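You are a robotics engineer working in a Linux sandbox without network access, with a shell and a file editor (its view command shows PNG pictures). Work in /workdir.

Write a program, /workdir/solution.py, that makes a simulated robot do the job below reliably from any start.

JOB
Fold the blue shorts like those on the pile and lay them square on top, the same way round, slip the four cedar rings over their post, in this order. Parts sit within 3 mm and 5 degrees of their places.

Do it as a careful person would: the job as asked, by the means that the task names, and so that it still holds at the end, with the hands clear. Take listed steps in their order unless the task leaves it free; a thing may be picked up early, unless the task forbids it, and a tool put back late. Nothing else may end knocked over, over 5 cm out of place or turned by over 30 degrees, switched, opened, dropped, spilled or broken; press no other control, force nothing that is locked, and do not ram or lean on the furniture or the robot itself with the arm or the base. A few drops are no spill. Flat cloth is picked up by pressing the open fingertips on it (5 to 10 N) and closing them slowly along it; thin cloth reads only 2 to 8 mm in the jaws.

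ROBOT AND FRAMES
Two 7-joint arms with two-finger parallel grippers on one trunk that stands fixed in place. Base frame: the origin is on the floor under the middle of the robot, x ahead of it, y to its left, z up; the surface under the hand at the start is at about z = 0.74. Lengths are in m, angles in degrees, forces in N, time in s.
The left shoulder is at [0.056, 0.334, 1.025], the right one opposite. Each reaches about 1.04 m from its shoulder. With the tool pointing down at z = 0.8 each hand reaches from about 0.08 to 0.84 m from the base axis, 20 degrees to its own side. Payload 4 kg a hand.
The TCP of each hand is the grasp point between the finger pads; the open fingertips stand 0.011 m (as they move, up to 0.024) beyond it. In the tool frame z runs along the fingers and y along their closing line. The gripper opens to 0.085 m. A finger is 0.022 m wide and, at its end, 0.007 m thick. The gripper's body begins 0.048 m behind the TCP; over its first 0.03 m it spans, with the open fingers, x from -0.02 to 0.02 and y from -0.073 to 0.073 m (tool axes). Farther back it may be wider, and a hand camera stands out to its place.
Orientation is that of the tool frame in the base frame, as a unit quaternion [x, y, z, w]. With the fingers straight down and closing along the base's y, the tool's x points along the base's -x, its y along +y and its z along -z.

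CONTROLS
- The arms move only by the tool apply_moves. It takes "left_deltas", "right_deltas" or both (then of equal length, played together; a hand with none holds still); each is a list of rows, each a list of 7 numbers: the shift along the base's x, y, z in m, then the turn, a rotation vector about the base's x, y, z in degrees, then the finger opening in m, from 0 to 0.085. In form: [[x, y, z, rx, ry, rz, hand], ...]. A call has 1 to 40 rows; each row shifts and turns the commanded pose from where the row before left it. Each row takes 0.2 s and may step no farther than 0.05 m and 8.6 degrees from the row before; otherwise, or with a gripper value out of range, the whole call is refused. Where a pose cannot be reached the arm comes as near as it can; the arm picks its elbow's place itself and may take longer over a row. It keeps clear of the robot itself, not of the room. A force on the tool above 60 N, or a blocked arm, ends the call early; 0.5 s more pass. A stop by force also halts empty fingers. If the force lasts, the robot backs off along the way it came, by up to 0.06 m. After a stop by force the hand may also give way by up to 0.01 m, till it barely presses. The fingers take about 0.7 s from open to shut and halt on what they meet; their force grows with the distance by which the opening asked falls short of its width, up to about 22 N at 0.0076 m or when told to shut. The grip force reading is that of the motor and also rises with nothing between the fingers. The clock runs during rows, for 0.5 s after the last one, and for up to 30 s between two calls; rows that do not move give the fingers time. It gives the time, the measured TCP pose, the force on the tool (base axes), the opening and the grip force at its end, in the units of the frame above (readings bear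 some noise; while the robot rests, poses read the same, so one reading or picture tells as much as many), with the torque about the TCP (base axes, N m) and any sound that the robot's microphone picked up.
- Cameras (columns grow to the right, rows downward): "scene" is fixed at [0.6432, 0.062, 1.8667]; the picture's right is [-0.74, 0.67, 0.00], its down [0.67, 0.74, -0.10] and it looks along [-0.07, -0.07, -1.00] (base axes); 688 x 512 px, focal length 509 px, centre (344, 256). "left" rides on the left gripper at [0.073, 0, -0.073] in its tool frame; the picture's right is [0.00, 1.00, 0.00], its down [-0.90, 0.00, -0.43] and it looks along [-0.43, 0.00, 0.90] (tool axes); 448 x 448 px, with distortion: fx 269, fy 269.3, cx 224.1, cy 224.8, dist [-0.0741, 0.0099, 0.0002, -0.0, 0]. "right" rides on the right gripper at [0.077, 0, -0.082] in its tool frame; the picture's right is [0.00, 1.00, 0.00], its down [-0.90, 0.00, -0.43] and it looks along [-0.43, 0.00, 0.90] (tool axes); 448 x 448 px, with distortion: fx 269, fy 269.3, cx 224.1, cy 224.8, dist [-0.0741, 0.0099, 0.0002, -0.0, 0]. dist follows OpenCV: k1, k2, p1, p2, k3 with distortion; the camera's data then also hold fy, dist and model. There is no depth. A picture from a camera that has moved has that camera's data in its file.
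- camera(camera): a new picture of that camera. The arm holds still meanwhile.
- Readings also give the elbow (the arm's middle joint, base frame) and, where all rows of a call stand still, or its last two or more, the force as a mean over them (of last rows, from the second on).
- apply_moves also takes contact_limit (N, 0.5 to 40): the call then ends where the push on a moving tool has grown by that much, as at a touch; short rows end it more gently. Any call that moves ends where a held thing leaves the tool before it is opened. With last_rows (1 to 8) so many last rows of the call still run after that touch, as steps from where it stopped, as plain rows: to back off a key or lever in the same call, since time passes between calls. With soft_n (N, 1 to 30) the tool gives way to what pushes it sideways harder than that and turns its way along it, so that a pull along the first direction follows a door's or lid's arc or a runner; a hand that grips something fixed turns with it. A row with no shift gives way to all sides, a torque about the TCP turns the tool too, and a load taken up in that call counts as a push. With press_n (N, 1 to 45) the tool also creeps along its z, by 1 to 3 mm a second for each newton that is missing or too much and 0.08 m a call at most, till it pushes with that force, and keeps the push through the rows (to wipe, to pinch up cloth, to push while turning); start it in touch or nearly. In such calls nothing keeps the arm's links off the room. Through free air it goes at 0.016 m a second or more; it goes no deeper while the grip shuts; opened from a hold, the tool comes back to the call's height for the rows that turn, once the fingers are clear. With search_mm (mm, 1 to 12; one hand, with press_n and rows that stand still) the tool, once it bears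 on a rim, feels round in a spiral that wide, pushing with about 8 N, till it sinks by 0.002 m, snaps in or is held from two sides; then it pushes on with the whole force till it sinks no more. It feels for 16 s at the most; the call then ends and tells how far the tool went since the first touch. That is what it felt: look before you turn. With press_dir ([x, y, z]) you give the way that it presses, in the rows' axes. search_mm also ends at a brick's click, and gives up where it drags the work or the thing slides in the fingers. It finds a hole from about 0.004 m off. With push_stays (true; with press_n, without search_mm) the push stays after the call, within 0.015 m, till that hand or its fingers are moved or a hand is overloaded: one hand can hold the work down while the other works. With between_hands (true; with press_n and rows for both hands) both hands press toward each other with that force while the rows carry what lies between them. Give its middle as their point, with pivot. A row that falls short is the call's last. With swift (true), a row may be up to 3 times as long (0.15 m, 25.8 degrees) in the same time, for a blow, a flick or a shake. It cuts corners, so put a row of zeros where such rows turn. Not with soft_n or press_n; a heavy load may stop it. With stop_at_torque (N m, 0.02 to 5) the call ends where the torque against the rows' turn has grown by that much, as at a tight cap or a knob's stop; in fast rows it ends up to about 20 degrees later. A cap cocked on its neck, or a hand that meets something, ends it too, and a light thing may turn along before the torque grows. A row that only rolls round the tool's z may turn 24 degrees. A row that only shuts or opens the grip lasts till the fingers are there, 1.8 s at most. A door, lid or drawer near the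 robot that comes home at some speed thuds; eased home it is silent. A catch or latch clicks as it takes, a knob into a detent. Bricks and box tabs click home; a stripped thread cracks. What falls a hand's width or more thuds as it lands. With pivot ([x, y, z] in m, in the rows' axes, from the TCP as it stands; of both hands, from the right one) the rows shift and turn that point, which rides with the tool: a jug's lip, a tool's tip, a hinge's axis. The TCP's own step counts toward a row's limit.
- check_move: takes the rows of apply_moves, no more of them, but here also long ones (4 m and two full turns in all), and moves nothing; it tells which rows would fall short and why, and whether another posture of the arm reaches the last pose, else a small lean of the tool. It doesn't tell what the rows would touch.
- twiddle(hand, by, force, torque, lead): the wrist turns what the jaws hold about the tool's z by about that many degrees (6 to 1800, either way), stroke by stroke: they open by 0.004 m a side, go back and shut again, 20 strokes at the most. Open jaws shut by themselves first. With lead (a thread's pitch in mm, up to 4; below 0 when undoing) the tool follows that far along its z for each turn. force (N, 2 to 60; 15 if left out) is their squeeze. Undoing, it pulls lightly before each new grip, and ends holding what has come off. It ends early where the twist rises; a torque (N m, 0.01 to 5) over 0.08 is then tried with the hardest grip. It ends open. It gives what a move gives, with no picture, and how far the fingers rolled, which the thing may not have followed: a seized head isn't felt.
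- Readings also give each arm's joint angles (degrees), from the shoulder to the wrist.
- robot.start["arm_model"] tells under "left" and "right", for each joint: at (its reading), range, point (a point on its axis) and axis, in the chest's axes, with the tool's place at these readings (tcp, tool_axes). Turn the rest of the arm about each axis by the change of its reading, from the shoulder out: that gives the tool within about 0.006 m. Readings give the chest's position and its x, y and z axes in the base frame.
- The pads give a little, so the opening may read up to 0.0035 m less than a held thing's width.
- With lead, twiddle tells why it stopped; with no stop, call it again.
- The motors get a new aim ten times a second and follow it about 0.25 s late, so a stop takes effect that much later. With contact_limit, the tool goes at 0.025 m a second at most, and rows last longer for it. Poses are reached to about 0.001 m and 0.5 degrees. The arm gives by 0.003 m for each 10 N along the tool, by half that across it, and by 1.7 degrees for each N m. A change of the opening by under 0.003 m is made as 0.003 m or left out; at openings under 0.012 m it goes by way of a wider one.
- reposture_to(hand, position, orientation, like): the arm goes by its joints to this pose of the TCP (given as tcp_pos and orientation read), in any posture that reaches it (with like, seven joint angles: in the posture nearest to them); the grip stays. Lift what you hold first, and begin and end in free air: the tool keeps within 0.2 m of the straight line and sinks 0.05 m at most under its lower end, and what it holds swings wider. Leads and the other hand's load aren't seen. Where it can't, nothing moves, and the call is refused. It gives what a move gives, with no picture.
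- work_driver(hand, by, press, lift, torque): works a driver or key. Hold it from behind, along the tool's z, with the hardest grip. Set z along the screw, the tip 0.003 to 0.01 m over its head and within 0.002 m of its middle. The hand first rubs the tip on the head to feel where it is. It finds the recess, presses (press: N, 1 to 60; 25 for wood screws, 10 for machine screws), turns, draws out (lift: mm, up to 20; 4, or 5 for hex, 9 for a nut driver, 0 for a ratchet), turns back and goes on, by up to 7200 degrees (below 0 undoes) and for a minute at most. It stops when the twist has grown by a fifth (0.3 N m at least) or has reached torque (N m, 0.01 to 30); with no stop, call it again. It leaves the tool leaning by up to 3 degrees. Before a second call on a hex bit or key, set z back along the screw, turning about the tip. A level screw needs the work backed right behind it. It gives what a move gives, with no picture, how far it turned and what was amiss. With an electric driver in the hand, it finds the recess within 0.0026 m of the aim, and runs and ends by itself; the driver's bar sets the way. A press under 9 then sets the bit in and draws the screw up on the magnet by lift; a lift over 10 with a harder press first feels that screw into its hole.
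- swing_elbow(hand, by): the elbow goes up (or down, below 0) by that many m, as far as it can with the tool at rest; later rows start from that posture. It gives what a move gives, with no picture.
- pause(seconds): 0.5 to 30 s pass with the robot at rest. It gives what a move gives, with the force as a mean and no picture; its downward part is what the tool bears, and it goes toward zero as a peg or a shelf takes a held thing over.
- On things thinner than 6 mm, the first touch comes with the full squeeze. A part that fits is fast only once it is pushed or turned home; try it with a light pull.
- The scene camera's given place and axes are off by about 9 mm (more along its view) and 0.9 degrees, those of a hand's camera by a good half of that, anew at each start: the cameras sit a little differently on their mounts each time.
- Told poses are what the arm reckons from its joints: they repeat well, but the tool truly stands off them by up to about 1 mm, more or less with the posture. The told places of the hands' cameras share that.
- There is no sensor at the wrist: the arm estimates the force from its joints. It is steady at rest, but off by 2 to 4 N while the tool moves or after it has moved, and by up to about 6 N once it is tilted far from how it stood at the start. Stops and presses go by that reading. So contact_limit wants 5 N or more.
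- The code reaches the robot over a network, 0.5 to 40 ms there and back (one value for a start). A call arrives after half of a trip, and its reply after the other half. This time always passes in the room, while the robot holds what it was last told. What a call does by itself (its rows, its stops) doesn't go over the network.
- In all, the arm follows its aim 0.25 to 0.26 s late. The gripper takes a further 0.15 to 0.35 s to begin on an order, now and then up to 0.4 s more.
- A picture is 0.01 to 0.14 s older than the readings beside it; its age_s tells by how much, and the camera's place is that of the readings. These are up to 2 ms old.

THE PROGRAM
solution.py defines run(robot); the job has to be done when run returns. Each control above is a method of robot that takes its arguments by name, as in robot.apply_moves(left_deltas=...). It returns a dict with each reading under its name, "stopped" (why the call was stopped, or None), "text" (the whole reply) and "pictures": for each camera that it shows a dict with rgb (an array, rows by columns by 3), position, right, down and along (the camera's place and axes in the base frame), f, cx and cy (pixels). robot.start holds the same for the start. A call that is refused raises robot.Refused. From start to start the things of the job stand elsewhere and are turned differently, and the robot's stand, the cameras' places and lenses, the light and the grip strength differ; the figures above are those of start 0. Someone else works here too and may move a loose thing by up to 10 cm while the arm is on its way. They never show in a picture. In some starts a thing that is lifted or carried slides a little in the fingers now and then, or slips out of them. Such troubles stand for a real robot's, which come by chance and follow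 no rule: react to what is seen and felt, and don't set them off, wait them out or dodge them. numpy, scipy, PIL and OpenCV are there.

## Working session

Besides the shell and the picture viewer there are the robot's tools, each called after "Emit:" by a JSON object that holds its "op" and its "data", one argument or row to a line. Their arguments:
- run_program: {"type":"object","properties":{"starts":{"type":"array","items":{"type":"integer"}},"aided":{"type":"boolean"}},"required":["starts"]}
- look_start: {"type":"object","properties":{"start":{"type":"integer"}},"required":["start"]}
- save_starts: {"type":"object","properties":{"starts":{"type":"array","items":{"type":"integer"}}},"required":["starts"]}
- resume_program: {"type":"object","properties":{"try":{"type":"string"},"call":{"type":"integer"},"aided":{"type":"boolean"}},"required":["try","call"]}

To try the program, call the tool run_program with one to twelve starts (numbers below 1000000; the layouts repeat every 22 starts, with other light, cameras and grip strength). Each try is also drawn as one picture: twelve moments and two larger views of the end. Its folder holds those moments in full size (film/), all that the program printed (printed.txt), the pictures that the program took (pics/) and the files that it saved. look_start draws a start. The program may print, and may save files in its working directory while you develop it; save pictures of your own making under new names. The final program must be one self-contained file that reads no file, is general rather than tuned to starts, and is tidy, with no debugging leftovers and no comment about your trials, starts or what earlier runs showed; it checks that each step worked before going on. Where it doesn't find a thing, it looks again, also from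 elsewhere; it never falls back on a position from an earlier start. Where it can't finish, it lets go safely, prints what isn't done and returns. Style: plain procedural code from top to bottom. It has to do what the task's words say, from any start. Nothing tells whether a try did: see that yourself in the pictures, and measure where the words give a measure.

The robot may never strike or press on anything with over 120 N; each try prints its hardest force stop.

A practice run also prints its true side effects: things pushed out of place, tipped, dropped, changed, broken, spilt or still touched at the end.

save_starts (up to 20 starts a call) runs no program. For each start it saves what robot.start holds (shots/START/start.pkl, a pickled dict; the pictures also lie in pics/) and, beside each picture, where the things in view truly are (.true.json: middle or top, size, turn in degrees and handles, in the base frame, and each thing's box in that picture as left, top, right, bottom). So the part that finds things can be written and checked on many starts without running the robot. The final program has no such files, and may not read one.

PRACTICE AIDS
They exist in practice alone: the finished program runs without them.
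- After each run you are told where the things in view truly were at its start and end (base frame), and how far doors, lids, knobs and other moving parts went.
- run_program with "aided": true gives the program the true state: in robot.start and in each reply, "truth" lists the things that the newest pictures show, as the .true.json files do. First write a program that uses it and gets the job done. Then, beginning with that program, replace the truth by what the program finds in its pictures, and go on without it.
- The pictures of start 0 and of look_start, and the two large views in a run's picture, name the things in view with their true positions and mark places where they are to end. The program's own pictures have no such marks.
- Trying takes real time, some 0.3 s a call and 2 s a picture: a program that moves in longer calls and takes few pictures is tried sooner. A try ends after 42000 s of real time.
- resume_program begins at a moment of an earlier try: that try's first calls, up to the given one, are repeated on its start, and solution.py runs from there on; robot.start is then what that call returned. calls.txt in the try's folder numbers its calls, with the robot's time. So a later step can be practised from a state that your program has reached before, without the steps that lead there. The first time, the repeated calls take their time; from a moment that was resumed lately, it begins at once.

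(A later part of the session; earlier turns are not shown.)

```bash
cd /workdir && cat src/p.py src/c.py
```

```text
# ---------------------------------------------------------------- pictures

def photo(hand):
    now["looked"] = hand
    return dict(now["robot"].camera(camera=hand)["pictures"][hand], camera=hand, gap=gap(hand))


def glance(hand, target, height, roll=0, above=15):
    """A picture of a point from as nearly overhead as the arm can, with the point so far above the picture's middle."""
    toward = way(outward(hand, target))
    for slant in np.radians(np.arange(0, 66, 3)):
        eye = target + height * (UP - np.tan(slant) * toward)
        rotation = turn(target - eye, -roll) * frame(target - eye, toward) * turn([0, 1, 0], 25.6 - above)
        p = eye - rotation.apply([0.075, 0, -0.078])
        if slack(hand, p, rotation) > 0.005:
            break
    rise(hand)
    rest(other(hand))
    travel(hand, p, rotation)
    rest(other(hand))
    return photo(hand)


def mounted(picture, mount=None):
    """The camera's true place and axes (rows: right, down, along), given its mounting error."""
    mount = now["mount"][picture["camera"]] if mount is None else mount
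    axes = np.array([picture["right"], picture["down"], picture["along"]])
    return picture["position"] + mount[:3] @ axes, Rotation.from_rotvec(mount[3:]).as_matrix() @ axes


def colours(picture, points, fingers=True):
    """The picture's colours at a grid of points in the room, and where it shows them."""
    eye, axes = mounted(picture)
    ray = (points - eye) @ axes.T
    seen = ray[..., 2] > 0.55 * np.linalg.norm(ray, axis=-1)
    x, y = (np.where(seen, ray[..., k] / np.maximum(ray[..., 2], 1e-6), 0) for k in (0, 1))
    k1, k2, p1, p2, k3 = picture.get("dist", np.zeros(5))
    r = x * x + y * y
    gain = 1 + k1 * r + k2 * r ** 2 + k3 * r ** 3
    column = picture["cx"] + picture["f"] * (x * gain + 2 * p1 * x * y + p2 * (r + 2 * x * x))
    row = picture["cy"] + picture.get("fy", picture["f"]) * (y * gain + p1 * (r + 2 * y * y) + 2 * p2 * x * y)
    height, width = picture["rgb"].shape[:2]
    seen &= (column > 2) & (column < width - 2) & (row > 2) & (row < height - 2)
    if fingers and picture["camera"] in HANDS:
        between = abs(column - picture["cx"]) < 52
        seen &= row < (np.where(between, 355, 245) if picture["gap"] > 0.08 else 215)
    rgb = cv2.remap(np.asarray(picture["rgb"], np.float32), (column - 0.5).astype(np.float32),
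                    (row - 0.5).astype(np.float32), cv2.INTER_CUBIC)
    return np.maximum(rgb, 0), seen


def grid(centre, half, cell):
    """A level square of points; rows run along x and columns along y."""
    steps = np.arange(-half, half, cell)
    return centre + np.stack(np.broadcast_arrays(steps[:, None], steps[None, :], 0.0), -1)


def tint(rgb, weights):
    return rgb @ np.float32(weights) / (rgb.sum(-1) + 20)


def blue(rgb):
    return tint(cv2.GaussianBlur(rgb, (0, 0), 0.7), [-1, 0, 1]) > 0.075


def disk(radius, cell):
    size = 2 * int(round(radius / cell)) + 1
    return cv2.getStructuringElement(cv2.MORPH_ELLIPSE, (size, size))


def opened(mask, radius, cell):
    return cv2.morphologyEx(mask.astype(np.uint8), cv2.MORPH_OPEN, disk(radius, cell)) > 0


def closed(mask, radius, cell):
    return cv2.morphologyEx(mask.astype(np.uint8), cv2.MORPH_CLOSE, disk(radius, cell)) > 0


def blobs(mask, least):
    """The connected parts of a mask with at least so many cells, the largest first."""
    count, labels, stats, _ = cv2.connectedComponentsWithStats(mask.astype(np.uint8))
    return [labels == k for k in sorted(range(1, count), key=lambda k: -stats[k, 4]) if stats[k, 4] >= least]


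# ---------------------------------------------------------------- seeing rings and post

def round_edge(picture, rough, radius, fingers=True):
    """Fit the outline of a level wooden disk, as thick as a ring, near a rough centre. None if it does not fit."""
    eye, _ = mounted(picture)
    rays = way(np.arange(0, 360, 6))
    centre, grown = np.array(rough, float), 0.0
    for width in (0.009, 0.004):
        slant = at(centre - eye) / (eye[2] - centre[2]) * RING_THICKNESS / 2
        offsets = np.linspace(-width, width, 41)
        reach = radius + grown + abs(rays @ slant)
        rgb, seen = colours(picture, centre + (reach[:, None] + offsets)[..., None] * rays[:, None], fingers)
        warm = cv2.GaussianBlur(rgb @ np.float32([2, -1, -1]), (9, 1), 0)
        drop = warm[:, :-4] - warm[:, 4:]
        good = seen.all(1) & (drop.max(1) > 0.3 * np.median(drop.max(1)))
        if good.sum() < 36:
            return None
        found, design = offsets[2:-2][drop.argmax(1)][good], np.c_[rays[good, :2], np.ones(good.sum())]
        fit = least_squares(lambda v: design @ v - found, np.zeros(3), loss="cauchy", f_scale=0.0005)
        centre += at(fit.x)
        grown += fit.x[2]
    return centre if np.median(abs(fit.fun)) < 0.0012 and abs(grown) < 0.2 * radius else None


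def wooden_things(picture, centre, half):
    """The loose rings and the posts that a picture shows on the table around a point."""
    points = grid(at(centre, TABLE + RING_THICKNESS / 2), half, CELL)
    rgb, seen = colours(picture, points)
    seen &= off_table(points, -0.01) == 0
    if not seen.any():
        return {"ring": [], "post": []}
    rgb = cv2.GaussianBlur(rgb, (0, 0), 1)
    warm, red = tint(rgb, [1, 0, -1]), tint(rgb, [1, -2, 1])
    wood = seen & (warm > np.percentile(warm[seen], 70) + 0.07) & (warm > 0.08)
    posts = [round_edge(picture, points[blob].mean(0), POST_RADIUS)
             for blob in blobs(opened(closed(wood, 0.006, CELL), 0.03, CELL), 1)]
    rings = [round_edge(picture, points[blob].mean(0), RING_RADIUS)
             for blob in blobs(opened(closed(wood & (red > 0.08), 0.012, CELL), 0.012, CELL), 1)]
    posts = [p for p in posts if p is not None]
    return {"ring": [r for r in rings if r is not None and all(span(r, p) > 0.058 for p in posts)], "post": posts}


def groups(points, within):
    """Indices of the points that lie together, the largest group first."""
    found = []
    for k, p in enumerate(points):
        near = [g for g in found if span(p, np.mean([points[j] for j in g], 0)) < within]
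        near[0].append(k) if near else found.append([k])
    return sorted(found, key=len, reverse=True)


def calibrate(hand, target):
    """Look at a ring in several ways, and find the mounting error with which all sightings fall on one spot."""
    sightings = []
    for height, roll, above in ((0.42, -40, -10), (0.26, -75, 10), (0.26, 0, 30), (0.26, 0, -12), (0.26, 75, 10), (0.42, 40, 25)):
        picture = glance(hand, target, height, roll, above)
        eye, axes = mounted(picture)
        for found in wooden_things(picture, target, 0.3).values():
            sightings += [(picture, axes @ (p - eye)) for p in found]

    def spots(mount):
        rays = [(eye, ray @ axes) for picture, ray in sightings for eye, axes in [mounted(picture, mount)]]
        return np.array([eye + ray * (TABLE + RING_THICKNESS / 2 - eye[2]) / ray[2] for eye, ray in rays])

    def misses(mount):
        points = spots(mount)[:, :2]
        apart = [(points[g] - np.average(points[g], 0, weights[g] ** 2)) * weights[g, None] for g in same]
        return np.concatenate([np.concatenate(apart).ravel(), mount / [0.005, 0.005, 0.015, 0.008, 0.008, 0.008]])

    weights = np.array([1 / (0.0002 + 0.002 * ray @ ray) for _, ray in sightings])
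    same = [g for g in groups(spots(now["mount"][hand]), 0.035) if len(g) > 1]
    if not same or len(same[0]) < 4:
        return False
    rough = least_squares(misses, np.zeros(6), loss="soft_l1", x_scale=0.005).x
    now["mount"][hand] = least_squares(misses, rough, loss="cauchy", f_scale=2, x_scale=0.005).x
    return True


# ---------------------------------------------------------------- seeing the cloth

def sample(view, name, points):
    cells = np.atleast_2d((points[..., :2] - view["points"][0, 0, :2]) / CELL).astype(np.float32)
    return cv2.remap(view[name].astype(np.float32), cells[..., 1], cells[..., 0], cv2.INTER_LINEAR,
                     borderMode=cv2.BORDER_REPLICATE).reshape(points.shape[:-1])


def evenly(points, step):
    """Evenly spaced points round a closed line."""
    points = np.vstack([points, points[:1]])
    run = np.r_[0, np.cumsum(np.linalg.norm(np.diff(points, axis=0), axis=1))]
    return np.stack([np.interp(np.arange(0, run[-1], step), run, column) for column in points.T], 1)


def read_cloth(points, rgb, part):
    """What later steps want to know of a piece of cloth; its edge runs anticlockwise."""
    contour = max(cv2.findContours(part.astype(np.uint8), cv2.RETR_EXTERNAL, cv2.CHAIN_APPROX_NONE)[0], key=len)
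    mask = cv2.fillPoly(np.zeros(part.shape, np.uint8), [contour], 1)
    edge = gaussian_filter1d(points[contour[:, 0, 1], contour[:, 0, 0]], 1, axis=0, mode="wrap")
    edge = edge if np.cross(edge, np.roll(edge, -1, 0))[:, 2].sum() > 0 else edge[::-1]
    distance = cv2.distanceTransform(1 - mask, cv2.DIST_L2, 5) - cv2.distanceTransform(mask, cv2.DIST_L2, 5)
    return dict(points=points, rgb=rgb, mask=mask, edge=evenly(edge, CELL), middle=points[mask > 0].mean(0),
                area=mask.sum() * CELL ** 2, distance=cv2.GaussianBlur(distance, (0, 0), 1) * CELL,
                shade=np.log(cv2.GaussianBlur(rgb.sum(-1), (0, 0), 0.5) + 20))


def look(centre, height=0.55, thickness=0.005, pile=False):
    """The cloth near a point, pieced together from as many pictures as it needs. The pile is left out unless asked for."""
    points = grid(at(centre, TABLE + thickness), 0.6, CELL)
    rgb, known, cloth = np.zeros(points.shape, np.float32), np.zeros(points.shape[:2], bool), np.zeros(points.shape[:2], bool)
    target = centre
    for attempt in range(5):
        picture = glance(nearest(target), at(target, TABLE), height)
        colour, seen = colours(picture, points)
        fresh = seen & ~known
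        found = blue(colour) & blue(colours(picture, at(points, TABLE + 0.002))[0]) & (off_table(points, -0.03) == 0)
        if not pile:
            eye, _ = mounted(picture)
            behind = points + (eye - points) * (PILE_HEIGHT - thickness) / (eye[2] - TABLE - thickness)
            found &= (on_pile(points, 0.012) == 0) & (on_pile(behind, 0.012) == 0)
        rgb[fresh], cloth[fresh], known = colour[fresh], found[fresh], known | seen
        parts = blobs(opened(cloth, 0.004, CELL), 0.008 / CELL ** 2)
        if not parts:
            return None
        part = min(parts, key=lambda part: span(points[part], centre).min()) if pile else parts[0]
        unseen = blobs((cv2.dilate(part.astype(np.uint8), disk(0.006, CELL)) > 0) & ~known, 20)
        if not unseen:
            break
        target = points[unseen[0]].mean(0)
    return read_cloth(points, rgb, part)


def placed(shape, origin, ahead):
    return origin + shape[:, :1] * ahead - shape[:, 1:] * leftward(ahead)


def fit_shape(view, shape, headings):
    """Where an outline fits the cloth best: its origin, its direction, and how far the two edges lie apart at most."""
    rim = evenly(shape, 0.004)

    def misfit(pose):
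        return np.hypot(sample(view, "distance", placed(rim, at(pose), way(pose[2]))), 0.003).sum()

    fits = []
    for angle in headings:
        pose = at(view["middle"] - placed(rim, 0, way(angle)).mean(0), angle)
        simplex = pose + np.vstack([np.zeros(3), np.diag([0.015, 0.015, 8])])
        fits.append(minimize(misfit, pose, method="Nelder-Mead", options=dict(initial_simplex=simplex, xatol=0.02, fatol=1e-4)))
    pose = min(fits, key=lambda fit: fit.fun).x
    origin, ahead = at(pose, TABLE), way(pose[2])
    apart = span(view["edge"][::3, None], placed(rim, origin, ahead))
    return origin, ahead, max(apart.min(0).max(), apart.min(1).max())


def bends(edge, reach):
    """How sharply the edge turns at each point: above zero at corners, below in notches."""
    n = int(reach / CELL)
    before, after = edge - np.roll(edge, n, 0), np.roll(edge, -n, 0) - edge
    return np.degrees(np.arctan2(np.cross(before, after)[:, 2], dot(before, after)))


def inwards(edge):
    return unit(leftward(np.roll(edge, -12, 0) - np.roll(edge, 12, 0)))


def corners(view):
    """Points a little inside each corner of the cloth."""
    edge = view["edge"]
    sharp = gaussian_filter1d(bends(edge, 0.025), 2, mode="wrap")
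    peaks = (sharp > 35) & (sharp >= np.max([np.roll(sharp, k) for k in range(-15, 16)], 0)) & (on_pile(edge, 0.03) == 0)
    return (edge + 0.024 * inwards(edge))[peaks]


def leave(view, start, direction):
    """Where a line from a point on the cloth leaves it."""
    line = start + np.arange(0, 0.6, 0.001)[:, None] * direction
    return line[np.argmax(sample(view, "distance", line) > 0)]


def stitching(view, points, across):
    """How much each point looks like part of a thin dark line, with cloth equally bright on both sides."""
    middle = sample(view, "shade", points)
    a, b = (sample(view, "shade", points + side * 0.005 * across) for side in (1, -1))
    return np.clip((np.minimum(a, b) - middle - 0.25 * abs(a - b)) / 0.05, -0.3, 1)


def find_band(view):
    """The indices of the longest stretch of the edge that has the waistband's seam behind it."""
    edge, depths = view["edge"], np.arange(0.03, 0.062, 0.001)
    inward = inwards(edge)[:, None]
    gain = stitching(view, gaussian_filter1d(edge, 4, axis=0, mode="wrap")[:, None] + depths[:, None] * inward, inward)
    gain -= 0.35 + (abs(bends(edge, 0.025)) > 35)[:, None]
    rows = np.arange(len(depths))
    source = np.clip(rows + np.array([[0], [-1], [1]]), 0, len(depths) - 1)
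    total, begun, best = np.zeros(len(depths)), np.zeros(len(depths), int), (15, 0, 0)
    for k in range(len(edge) + len(edge) // 3):
        options = total[source] - np.array([[0], [0.25], [0.25]])
        begun = np.where(options.max(0) > 0, begun[source[options.argmax(0), rows]], k)
        total = np.maximum(options.max(0), 0) + gain[k % len(edge)]
        best = max(best, (total.max(), begun[total.argmax()], k))
    return np.arange(best[1], best[2])


def find_waist(view):
    """The waist's middle, the way of the middle seam from there, and the edge from the middle to each end. Or None."""
    edge, band = view["edge"], find_band(view)
    if len(band) == 0:
        return None
    near = np.arange(band[0] - 25, band[-1] + 25) % len(edge)
    inward = heading(gaussian_filter1d(inwards(edge), 8, axis=0, mode="wrap")[near])
    angles = np.arange(-24, 24.1, 1.5)
    scores = np.array([stitching(view, edge[near, None] + np.arange(0.05, 0.17, CELL)[:, None] * down, leftward(down)).mean(1)
                       for down in way(inward + angles[:, None])[:, :, None]])
    if scores.max() < 0.45:
        return None
    angle, k = np.unravel_index(scores.argmax(), scores.shape)
    down, halves = way(inward[k] + angles[angle]), []
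    for sense in (1, -1):
        run = edge[(near[k] + sense * np.arange(int(0.6 * WAIST / CELL))) % len(edge)]
        along = unit(run[45] - run[0])
        halves.append(run[:((run - run[0]) @ (along - 1.2 * sense * leftward(along)) + 1e-3).argmax() + 1][:int(0.52 * WAIST / CELL)])
    return edge[near[k]], down, halves


def find_legs(view, middle, down):
    """The inner corners of both hems, left and right of the middle seam, if the legs lie flat. Or None."""
    edge = view["edge"]
    along, across = (edge - middle) @ down, (edge - middle) @ leftward(down)
    crotch = np.argmin(along + 2 * abs(across) + (along < 0.2))
    if along[crotch] > LENGTH - 0.03 or abs(across[crotch]) > 0.07:
        return None
    found = []
    for side in (1, -1):
        run = (crotch + side * np.arange(130)) % len(edge)
        corner = run[np.argmax(along[run] - side * across[run])]
        hem = unit(edge[(corner + side * 50) % len(edge)] - edge[corner])
        if not LENGTH - 0.05 < along[corner] < LENGTH + 0.03 or hem @ leftward(down) * side < 0.8:
            return None
        found.append(edge[corner])
    apart = found[0] - found[1]
    return found if apart @ leftward(down) < 0.14 and abs(apart @ down) < 0.035 else None
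```

```bash
cd /workdir && cat src/s.py src/r.py src/l.py
```

```text
# ---------------------------------------------------------------- the table and what is on it

def brightening(pictures, normal, offsets, along):
    """How strongly the pictures turn to bright wood across a line, for each offset along its normal."""
    points = TABLE * UP + offsets[:, None, None] * normal + along[:, None] * leftward(normal)
    total = np.zeros(len(offsets))
    for picture in pictures:
        rgb, seen = colours(picture, points)
        wood = np.clip(25 * tint(rgb, [1, 0, -1]), -1, 1.5) + np.log(rgb.sum(-1) + 30)
        seen &= (rgb.max(-1) > 45) & ~blue(rgb)
        total[2:-2] += (np.clip(wood[4:] - wood[:-4], -0.6, 0.6) * (seen[4:] & seen[:-4])).sum(1)
    return gaussian_filter1d(total, 1)


def find_table(pictures):
    """The middle of the table's front edge and the direction into the table."""
    offsets, angles = np.arange(0.3, 0.65, 0.004), np.arange(-70, 70.1, 1.0)
    scores = np.array([brightening(pictures, way(a), offsets, np.arange(-0.7, 0.7, 0.02)) for a in angles])
    best = np.unravel_index(scores.argmax(), scores.shape)
    ahead, front = way(angles[best[0]]), offsets[best[1]]
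    middles, depths = np.arange(-0.45, 0.45, 0.004), front + np.arange(0.02, TABLE_DEPTH, 0.02)
    right = brightening(pictures, leftward(ahead), middles - TABLE_LENGTH / 2, -depths)
    left = brightening(pictures, -leftward(ahead), -middles[::-1] - TABLE_LENGTH / 2, depths)[::-1]
    return at(front * ahead + middles[(left + right).argmax()] * leftward(ahead), TABLE), ahead


def on_table(depth, along):
    """The point so far into the table and so far to the left of its middle."""
    front, ahead = now["table"]
    return front + np.multiply.outer(depth, ahead) + np.multiply.outer(along, leftward(ahead))


def off_table(points, margin):
    """How far points lie outside the table top, shrunk by a margin."""
    front, ahead = now["table"]
    depth, along = dot(points - front, ahead), dot(points - front, leftward(ahead))
    return over(abs(depth - TABLE_DEPTH / 2), TABLE_DEPTH / 2 - margin) + over(abs(along), TABLE_LENGTH / 2 - margin)


def on_pile(points, margin):
    return depth_in(points, *now["pile"], (-margin, FOLDED_LENGTH + margin), (-FOLDED_WIDTH - margin, margin))


def scan(depth=0.21, shift=0.0):
    """Pictures along the whole table."""
    pictures = []
    for along in (0.57, 0.19, -0.19, -0.57):
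        target = on_table(depth, along + shift)
        hand = nearest(target)
        pictures.append(glance(hand, target, 0.52, np.clip(wrap(heading(now["table"][1]) - outward(hand, target)), -60, 60)))
    return pictures


def list_things(pictures):
    """The loose rings and the post in the pictures, each at the place given by the nearest of them."""
    things = []
    found = [wooden_things(picture, on_table(TABLE_DEPTH / 2, 0), 0.85) for picture in pictures]
    for kind in ("post", "ring"):
        seen = sorted(((span(p, picture["position"]), k, p) for k, picture in enumerate(pictures) for p in found[k][kind]),
                      key=lambda s: s[:2])
        for group in groups([s[2] for s in seen], 0.036):
            place = seen[group[0]][2]
            if all(span(place, t["place"]) > 0.07 for t in things if t["kind"] == "post"):
                things.append({"kind": kind, "place": place})
    return things


def every(kind):
    return [thing for thing in now["things"] if thing["kind"] == kind]


def find_things(pictures):
    """Find the post and the rings that are not yet on it, looking again from elsewhere while some are missing."""
    for depth, shift in ((0.21, 0), (0.42, -0.1), (0.12, 0.15), (None, None)):
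        now["things"] = list_things(pictures)
        if len(every("post")) == 1 and len(every("ring")) >= 4 - now["threaded"]:
            return True
        if depth:
            pictures += scan(depth, shift)
    return False


def find_blue(pictures):
    """The middles of the blue things on the table, the largest first."""
    points = grid(on_table(TABLE_DEPTH / 2, 0) + 0.015 * UP, 0.9, 0.006)
    votes = np.zeros(points.shape[:2])
    for picture in pictures:
        rgb, seen = colours(picture, points)
        votes += seen * np.where(blue(rgb), 1, -1.1)
    return [points[part].mean(0) for part in blobs(opened((votes > 0) & (off_table(points, 0) == 0), 0.03, 0.006), 300)]


def survey():
    """Find the table, the rings, the post, the pile and the shorts, and calibrate both hands' cameras."""
    pictures = [dict(picture, camera=name, gap=OPEN) for name, picture in now["robot"].start["pictures"].items()]
    now.update(table=find_table(pictures), threaded=0)
    views = scan()
    now["table"] = find_table(pictures + views)
    if not find_things(views):
        return False
    for hand in HANDS[::-1]:
        rings = sorted(every("ring"), key=lambda ring: abs(span(ring["place"], shoulder(hand)) - 0.55))
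        if not any(calibrate(hand, ring["place"]) for ring in rings):
            return False
    now["table"] = find_table(pictures + views)
    find_things(views)
    places = find_blue(views)[:2]
    if len(places) < 2:
        places = find_blue(scan(0.4, 0.1))[:2]
    views = [view for view in (look(place, 0.45, PILE_HEIGHT - 0.004, pile=True) for place in places) if view]
    if len(views) < 2:
        return False
    fits = [fit_shape(view, FOLDED, range(0, 360, 45)) for view in views]
    k = np.argmin([fit[2] for fit in fits])
    now.update(pile=fits[k][:2], shorts=views[1 - k]["edge"])
    return fits[k][2] < 0.03


# ---------------------------------------------------------------- moving rings and post

def stretch(hand, a, b):
    """How hard it is for a hand to carry a thing between two places without tipping it; over 0.1 it may not manage."""
    a, b = span(a, shoulder(hand)), span(b, shoulder(hand))
    far = np.maximum(a, b)
    return 0.2 * over(far, 0.6) + 3 * (over(far, 0.92) + over(abs(a - b), 0.27) + over(0.35, np.minimum(a, b)))


def free_spot(thing, allowed):
    """The hand and the allowed spot that suit best for putting a thing aside."""
    spots = on_table(np.arange(0.07, 0.56, 0.02)[:, None], np.arange(-0.66, 0.67, 0.02)).reshape(-1, 3)
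    free = allowed(spots) & (on_pile(spots, 0.07) == 0)
    for neighbour in now["things"]:
        if neighbour is not thing:
            free &= span(spots, neighbour["place"]) > (0.085 if neighbour["kind"] == thing["kind"] else 0.12)
    cost = 10 * ~free + 0.1 * span(spots, thing["place"]) + off_table(spots, 0.12)
    cost += 0.7 * np.minimum(*(stretch(hand, spots, now["home"]) for hand in HANDS))
    costs = np.array([cost + stretch(hand, spots, thing["place"]) for hand in HANDS])
    hand, k = np.unravel_index(costs.argmin(), costs.shape)
    return HANDS[hand], at(spots[k], thing["place"][2])


def leaning_out(hand, p, lean):
    return turn(way(outward(hand, p) - 90), lean) * upright(outward(hand, p))


def peek(place, rotation):
    """Where the tool, so turned, shows its camera a place just beyond the fingers."""
    sight, camera = rotation.apply([[-0.1, 0, 1], [0.075, 0, -0.078]])
    return place - camera + sight * (TABLE + HOVER + camera[2] - place[2]) / sight[2]


def spot(picture, thing):
    """Where a picture shows a thing now, or None."""
    others = [t["place"] for t in every(thing["kind"]) if t is not thing]
    found = [p for p in wooden_things(picture, thing["place"], 0.25)[thing["kind"]] if all(span(p, o) > 0.025 for o in others)]
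    return min(found, key=lambda p: span(p, thing["place"]), default=None)


def pick_up(hand, thing, goal):
    """Grip a ring or the post's pin, leaning enough to reach the goal as well."""
    ring = thing["kind"] == "ring"
    rest(other(hand))
    for twist in (0, 0, 0, 45, -45, 80):
        place = thing["place"]
        lean = max(lean_of(level(hand, at(p, TABLE + z), way(outward(hand, p) + 90))) for p in (place, goal) for z in (0.02, 0.12))
        rotation = level(hand, at(place, TABLE + 0.02), way(outward(hand, place) + 90 + ring * twist), lean)
        looking = reaching(hand, peek(place, rotation), rotation)
        travel(hand, peek(place, looking), looking)
        found = spot(photo(hand), thing)
        close = found is not None and span(found, place) < 0.025
        found = spot(glance(hand, place, 0.45), thing) if found is None else found
        if found is None:
            return False
        thing["place"] = found
        if not close:
            continue
        width = 2 * RING_RADIUS if ring else 0.011
        grip = found - rotation.apply(UP) * (tip_length(width) - 0.010)
        grip[2] = TABLE + (0.002 if ring else 0.052) - tip_offset(rotation, width)[2]
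        go(hand, at(grip, grip[2] + 0.07), rotation, 0.065)
        if (not ring or go(hand, grip + 0.02 * UP)) and go(hand, grip, contact_limit=10):
            go(hand, opening=max(width - 0.012, 0))
            if abs(gap(hand) - width) < 0.006:
                return True
            go(hand, opening=0.065)
        rise(hand)
    return False


def swing_to(hand, goal, rotation, height):
    """Carry a thing round the shoulder at a height of the TCP, turning only about the vertical."""
    start, first = position(hand), orientation(hand)
    swing = wrap(outward(hand, goal) - outward(hand, start))
    roll = wrap(yaw_of(rotation) - yaw_of(first))
    points = []
    for part in np.linspace(0, 1, 2 + int(abs(swing) / 15)):
        radius = (1 - part) * span(start, shoulder(hand)) + part * span(goal, shoulder(hand))
        p = at(shoulder(hand) + radius * way(outward(hand, start) + part * swing), height)
        points.append((p, turn(UP, part * roll) * first))
    return move({hand: points + [(goal, rotation)]}) and gap(hand) > now["opening"][hand] + 0.005


def put_down(hand, thing, hold, goal):
    """Set a thing on the table; hold leads from the thing to the TCP. It is carried low unless something tall lies on the way."""
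    roll = turn(UP, wrap(outward(hand, goal) - yaw_of(orientation(hand))))
    end = goal + roll.apply(hold)
    line = np.linspace(position(hand), end, 30)
    clear = 0.11 if thing["kind"] == "ring" else 0.055
    tall = np.vstack([now["shorts"], placed(evenly(FOLDED, 0.02), *now["pile"])] + [t["place"] for t in every("post") if t is not thing])
    lift = 0.11 if span(line[:, None], tall).min() < clear else 0.03
    done = swing_to(hand, end + 0.012 * UP, roll * orientation(hand), max(end[2] + lift, position(hand)[2]))
    if done:
        go(hand, end - 0.001 * UP, contact_limit=7)
        thing["place"] = goal
    go(hand, opening=0.065)
    rise(hand)
    return done


def shift(hand, thing, goal):
    """Move a thing across the table. If it is missed or lost, find everything again."""
    if pick_up(hand, thing, goal):
        if thing["kind"] == "post" and not now["parked"]:
            now.update(home=thing["place"], parked=True)
        if put_down(hand, thing, position(hand) - thing["place"], goal):
            return True
    find_things([])
    return False


def in_the_way(points):
    """Whether points lie where the shorts will be spread, folded and carried."""
    front, ahead = now["table"]
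    side = leftward(ahead) * np.sign((now["shorts"].mean(0) - now["pile"][0]) @ leftward(ahead))
    edge, along = dot(placed(FOLDED, *now["pile"]) - front, side).max(), dot(points - front, side)
    return (along > edge - 0.18) & (along < min(edge + 0.82, TABLE_LENGTH / 2 - 0.25)) | (on_pile(points, 0.1) > 0)


def make_room():
    """Put the post and the rings aside."""
    now.update(home=every("post")[0]["place"], parked=False)
    for attempt in range(12):
        crowd = [thing for thing in now["things"] if in_the_way(thing["place"])]
        if not crowd:
            return True
        hand, goal = free_spot(crowd[0], lambda spots: ~in_the_way(spots))
        shift(hand, crowd[0], goal)
    return False


def return_post():
    """Put the post back where it stood."""
    for attempt in range(5):
        if not every("post"):
            return False
        post = every("post")[0]
        hand = min(HANDS, key=lambda hand: stretch(hand, post["place"], now["home"]))
        if not now["parked"] or span(post["place"], now["home"]) < 0.015:
            return True
        if shift(hand, post, now["home"]):
            found = spot(glance(hand, now["home"], 0.3), post)
            if found is None:
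                find_things([])
            else:
                post["place"] = found
    return False


def thread(hand, ring, post):
    """Slip one ring over the post."""
    if not pick_up(hand, ring, post["place"]):
        return False
    hold = position(hand) - ring["place"]
    for attempt in range(5):
        roll = turn(UP, wrap(outward(hand, post["place"]) - yaw_of(orientation(hand))))
        rotation, hold = roll * orientation(hand), roll.apply(hold)
        if not swing_to(hand, peek(post["place"], rotation), rotation, TABLE + HOVER):
            rise(hand)
            return False
        picture = photo(hand)
        found, expected = spot(picture, post), post["place"]
        if found is None:
            break
        post["place"] = found
        if span(found, expected) > 0.02:
            continue
        centre = round_edge(picture, position(hand) - hold, RING_RADIUS, fingers=False)
        hold = hold if centre is None else position(hand) - centre
        seat = TABLE + max((now["threaded"] + 1.7) * RING_THICKNESS, 0.04)
        if go(hand, at(found, TABLE + POST_HEIGHT + 0.016) + hold, rotation):
            go(hand, at(found, seat) + hold, contact_limit=7)
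        if gap(hand) < 0.035:
            rise(hand)
            return False
        if (position(hand) - hold)[2] < TABLE + POST_HEIGHT - 0.006:
            go(hand, opening=0.065)
            rise(hand)
            now["things"] = [thing for thing in now["things"] if thing is not ring]
            travel(hand, peek(found, rotation), rotation)
            picture = photo(hand)
            after = spot(picture, post)
            done = after is not None and span(after, found) < 0.015 and spot(picture, {"kind": "ring", "place": found}) is None
            now["threaded"] += done
            return done
    put_down(hand, ring, hold, ring["place"])
    return False


def thread_rings():
    """Slip all rings over the post; one that no hand can take there directly is first brought nearer."""
    for attempt in range(16):
        if not every("ring"):
            now["things"] = list_things(scan())
            now["threaded"] = min(now["threaded"], 4 - len(every("ring")))
        if not every("ring") or not every("post"):
            break
        post = every("post")[0]
        now["home"] = post["place"]
        ring = min(every("ring"), key=lambda ring: span(ring["place"], post["place"]))
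        hand = min(HANDS, key=lambda hand: stretch(hand, ring["place"], post["place"]))
        if stretch(hand, ring["place"], post["place"]) > 0.1:
            hand, goal = free_spot(ring, lambda spots: np.minimum(*(stretch(h, spots, post["place"]) for h in HANDS)) < 0.07)
            shift(hand, ring, goal)
        elif not thread(hand, ring, post):
            now["threaded"] = 4 - len(every("ring")) if find_things([]) else now["threaded"]
    return now["threaded"] == 4


# ---------------------------------------------------------------- planning two-handed moves

def strain(hand, p, closing=None):
    """How far points on the table are beyond the easy reach of fingers that close along a direction."""
    d = at(p - shoulder(hand))
    along = 0 if closing is None else dot(d, closing)
    across = np.sqrt(over(dot(d, d), along ** 2))
    return over(np.sqrt(along ** 2 + over(across, 0.26) ** 2 + 0.008), 0.70) + over(0.34, np.linalg.norm(d, axis=-1))


def least_lean(hand, p, closing=None):
    """The fingers' direction at points where the tool closes level along a direction and leans as little as it can."""
    d = p - shoulder(hand)
    aside = 0 * d if closing is None else dot(d, closing)[..., None] * closing
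    far = np.linalg.norm(d - aside, axis=-1, keepdims=True)
    short = (dot(d, d)[..., None] + WRIST ** 2 - 0.72 ** 2) / (2 * WRIST * far)
    lean = np.clip(np.arcsin(np.clip(d[..., 2:] / far, -1, 1)) + np.arcsin(np.clip(short, -1, 1)), 0, 1.6)
    return np.sin(lean) * unit(at(d - aside)) - np.cos(lean) * UP


def crowding(places, fingers=None):
    """How much too close the arms come with the hands at these places and their fingers in these directions."""
    limbs = []
    for hand in HANDS:
        tcp = places[hand] - shoulder(hand)
        wrist = tcp - WRIST * (fingers[hand] if fingers else least_lean(hand, places[hand]))
        elbow = elbow_for(wrist)
        points = [tcp + part * (wrist - tcp) for part in (0.12, 0.4, 0.7, 1)] + [(wrist + elbow) / 2, elbow, elbow / 2]
        limbs.append((shoulder(hand) + np.stack(points, -2)).astype(np.float32))
    apart = np.linalg.norm(limbs[0][..., :, None, :] - limbs[1][..., None, :, :], axis=-1).min((-1, -2))
    return over(0.19, apart) + over(places["right"][..., 1], places["left"][..., 1])


def plan_lay(lead, width, length, breadth, then):
    """The best way to lay down cloth that hangs from both hands, with lead on the left as they go forward.

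    Returns the cost, the point between the hands at the end, and the direction of travel. The cloth trails by length
    and reaches out by breadth to each side; then(point) prices what is to be done with it next.
    """
    depth, along, angle = np.meshgrid(np.arange(0.03, 0.6, 0.02), np.arange(-0.46, 0.6, 0.02), np.arange(0, 360, 7.5))
    place, forward = on_table(depth.ravel(), along.ravel()), way(angle.ravel())
    sides = {lead: width / 2, other(lead): -width / 2}

    def point(back, side, height=0.0):
        return place - back * forward + side * leftward(forward) + height * UP

    cost = 0
    for hand, side in sides.items():
        start, end = point(length, side), point(0, side)
        far, depth = span(start, shoulder(hand)), dot(start - now["table"][0], now["table"][1])
        cost += 8 * (strain(hand, end) + off_table(end, -0.07) + over(depth, 0.61) + over(0.36, far))
        cost += 5 * over(far, 1.0) + 0.5 * over(span(point(length + 0.08, side), shoulder(hand)), 1.0)
        cost += 0.1 * over(span(end, shoulder(hand)), 0.7) + 0.5 * (off_table(end, 0.05) + on_pile(end, 0.06))
    for back in np.linspace(0, length, 4):
        for side, weight in ((-1, 0.3), (-0.65, 2), (0, 3), (0.65, 2), (1, 0.3)):
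            p = point(back, side * (width / 2 + (breadth - width / 2) * min(0.3 + 1.3 * back / length, 1)))
            cost += weight * off_table(p, 0.02) + 0.03 * off_table(p, 0.08) + (0.4 if side else 5) * on_pile(p, 0.06)
    for thing in now["things"]:
        cost += 3 * depth_in(thing["place"], place, forward, (-length - 0.1, 0.12), (-breadth - 0.07, breadth + 0.07))
    keep = np.argsort(cost)[:9000]
    place, forward, cost = place[keep], forward[keep], cost[keep]
    cost += then(point)
    for part in (0, 0.5, 1):
        cost += 1.5 * crowding({hand: point(part * length, side, part * length + 0.03) for hand, side in sides.items()})
    return cost.min(), place[cost.argmin()], forward[cost.argmin()]


def stack_cost(hand, fold, inward):
    """The cost for a hand of taking the folded shorts by their cross fold and laying them on the pile."""
    far = placed(np.array([(0.3, 0.132)]), *now["pile"])[0] - shoulder(hand)
    return (8 * strain(hand, fold, inward) + over(span(fold, shoulder(hand)), 0.66)
            + 5 * over(span(far, 0), 0.98) + 0.1 * abs(np.cross(unit(far), now["pile"][1])[2]))


def flip_cost(hand, waist, landing):
    along = unit(at(landing - waist))
    return sum(8 * strain(hand, p, along) + 0.5 * over(span(p, shoulder(hand)), 0.68) for p in (waist - 0.03 * along, landing))


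def plan_halving(lead):
    """Lay the shorts hanging from their middle line, waist in the lead hand, where one hand can fold and take them."""
    def then(point):
        waist, landing, fold = point(0.09, 0.23), point(0.09, -0.3), point(0.13, -0.03)
        flip = [flip_cost(hand, waist, landing) for hand in HANDS]
        take = [stack_cost(hand, fold, unit(waist - landing)) for hand in HANDS]
        rim = [point(back, side) for back, side in ((0, 0.24), (0.19, 0.24), (0.29, -0.24), (0, -0.24), (0, -0.3), (0.19, -0.3))]
        return np.minimum(*flip) + np.minimum(*take) + sum(3 * (off_table(p, 0.03) + on_pile(p, 0.05)) for p in rim)

    return plan_lay(lead, 0.40, 0.25, 0.24, then)


def halving_cost(lead, middle, hems):
    """The cost of taking the flat shorts by the waist's middle with the lead hand, and by the hems with the other."""
    down = unit(hems - middle)
    places = {lead: at(middle, TABLE + 0.03), other(lead): at(hems, TABLE + 0.03)}
    closings = {lead: down, other(lead): leftward(down)}
    cost = 4 * crowding(places, {hand: least_lean(hand, places[hand], closings[hand]) for hand in HANDS})
    return cost + sum(8 * strain(h, places[h], closings[h]) + 0.4 * over(span(places[h], shoulder(h)), 0.72) for h in HANDS)


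def plan_spreading(lead, line=None):
    """Lay the shorts hanging from their waist where they can be halved next. The hands' line now has this heading."""
    def then(point):
        cost = np.minimum(*(halving_cost(hand, point(-0.02, 0), point(0.42, 0)) + now["halving"][hand][0] for hand in HANDS))
        cost += 6 * (off_table(point(0, 0), 0.06) + off_table(point(0.45, 0), 0.09) + on_pile(point(0.45, 0), 0.1))
        return cost + (0 if line is None else 0.0006 * abs(wrap(heading(SIDE[lead] * (point(0, 1) - point(0, 0))) - line)))

    return plan_lay(lead, 0.30, 0.44, 0.29, then)


def plan_opening(lead, width):
    """Lay the shorts hanging from any two corners so that their far end can be taken and spread next."""
    cost, _, onward = now["spreading"][other(lead)]

    def then(point):
        reach = strain(lead, point(0.38, 0.06)) + strain(lead, point(0.22, 0.19))
        reach += strain(other(lead), point(0.38, -0.06)) + strain(other(lead), point(0.22, -0.19))
        return cost + 3 * reach + 0.001 * abs(wrap(heading(point(1, 0) - point(0, 0)) - heading(onward)))

    return plan_lay(lead, width, 0.42, max(0.23, width / 2 + 0.05), then)
```

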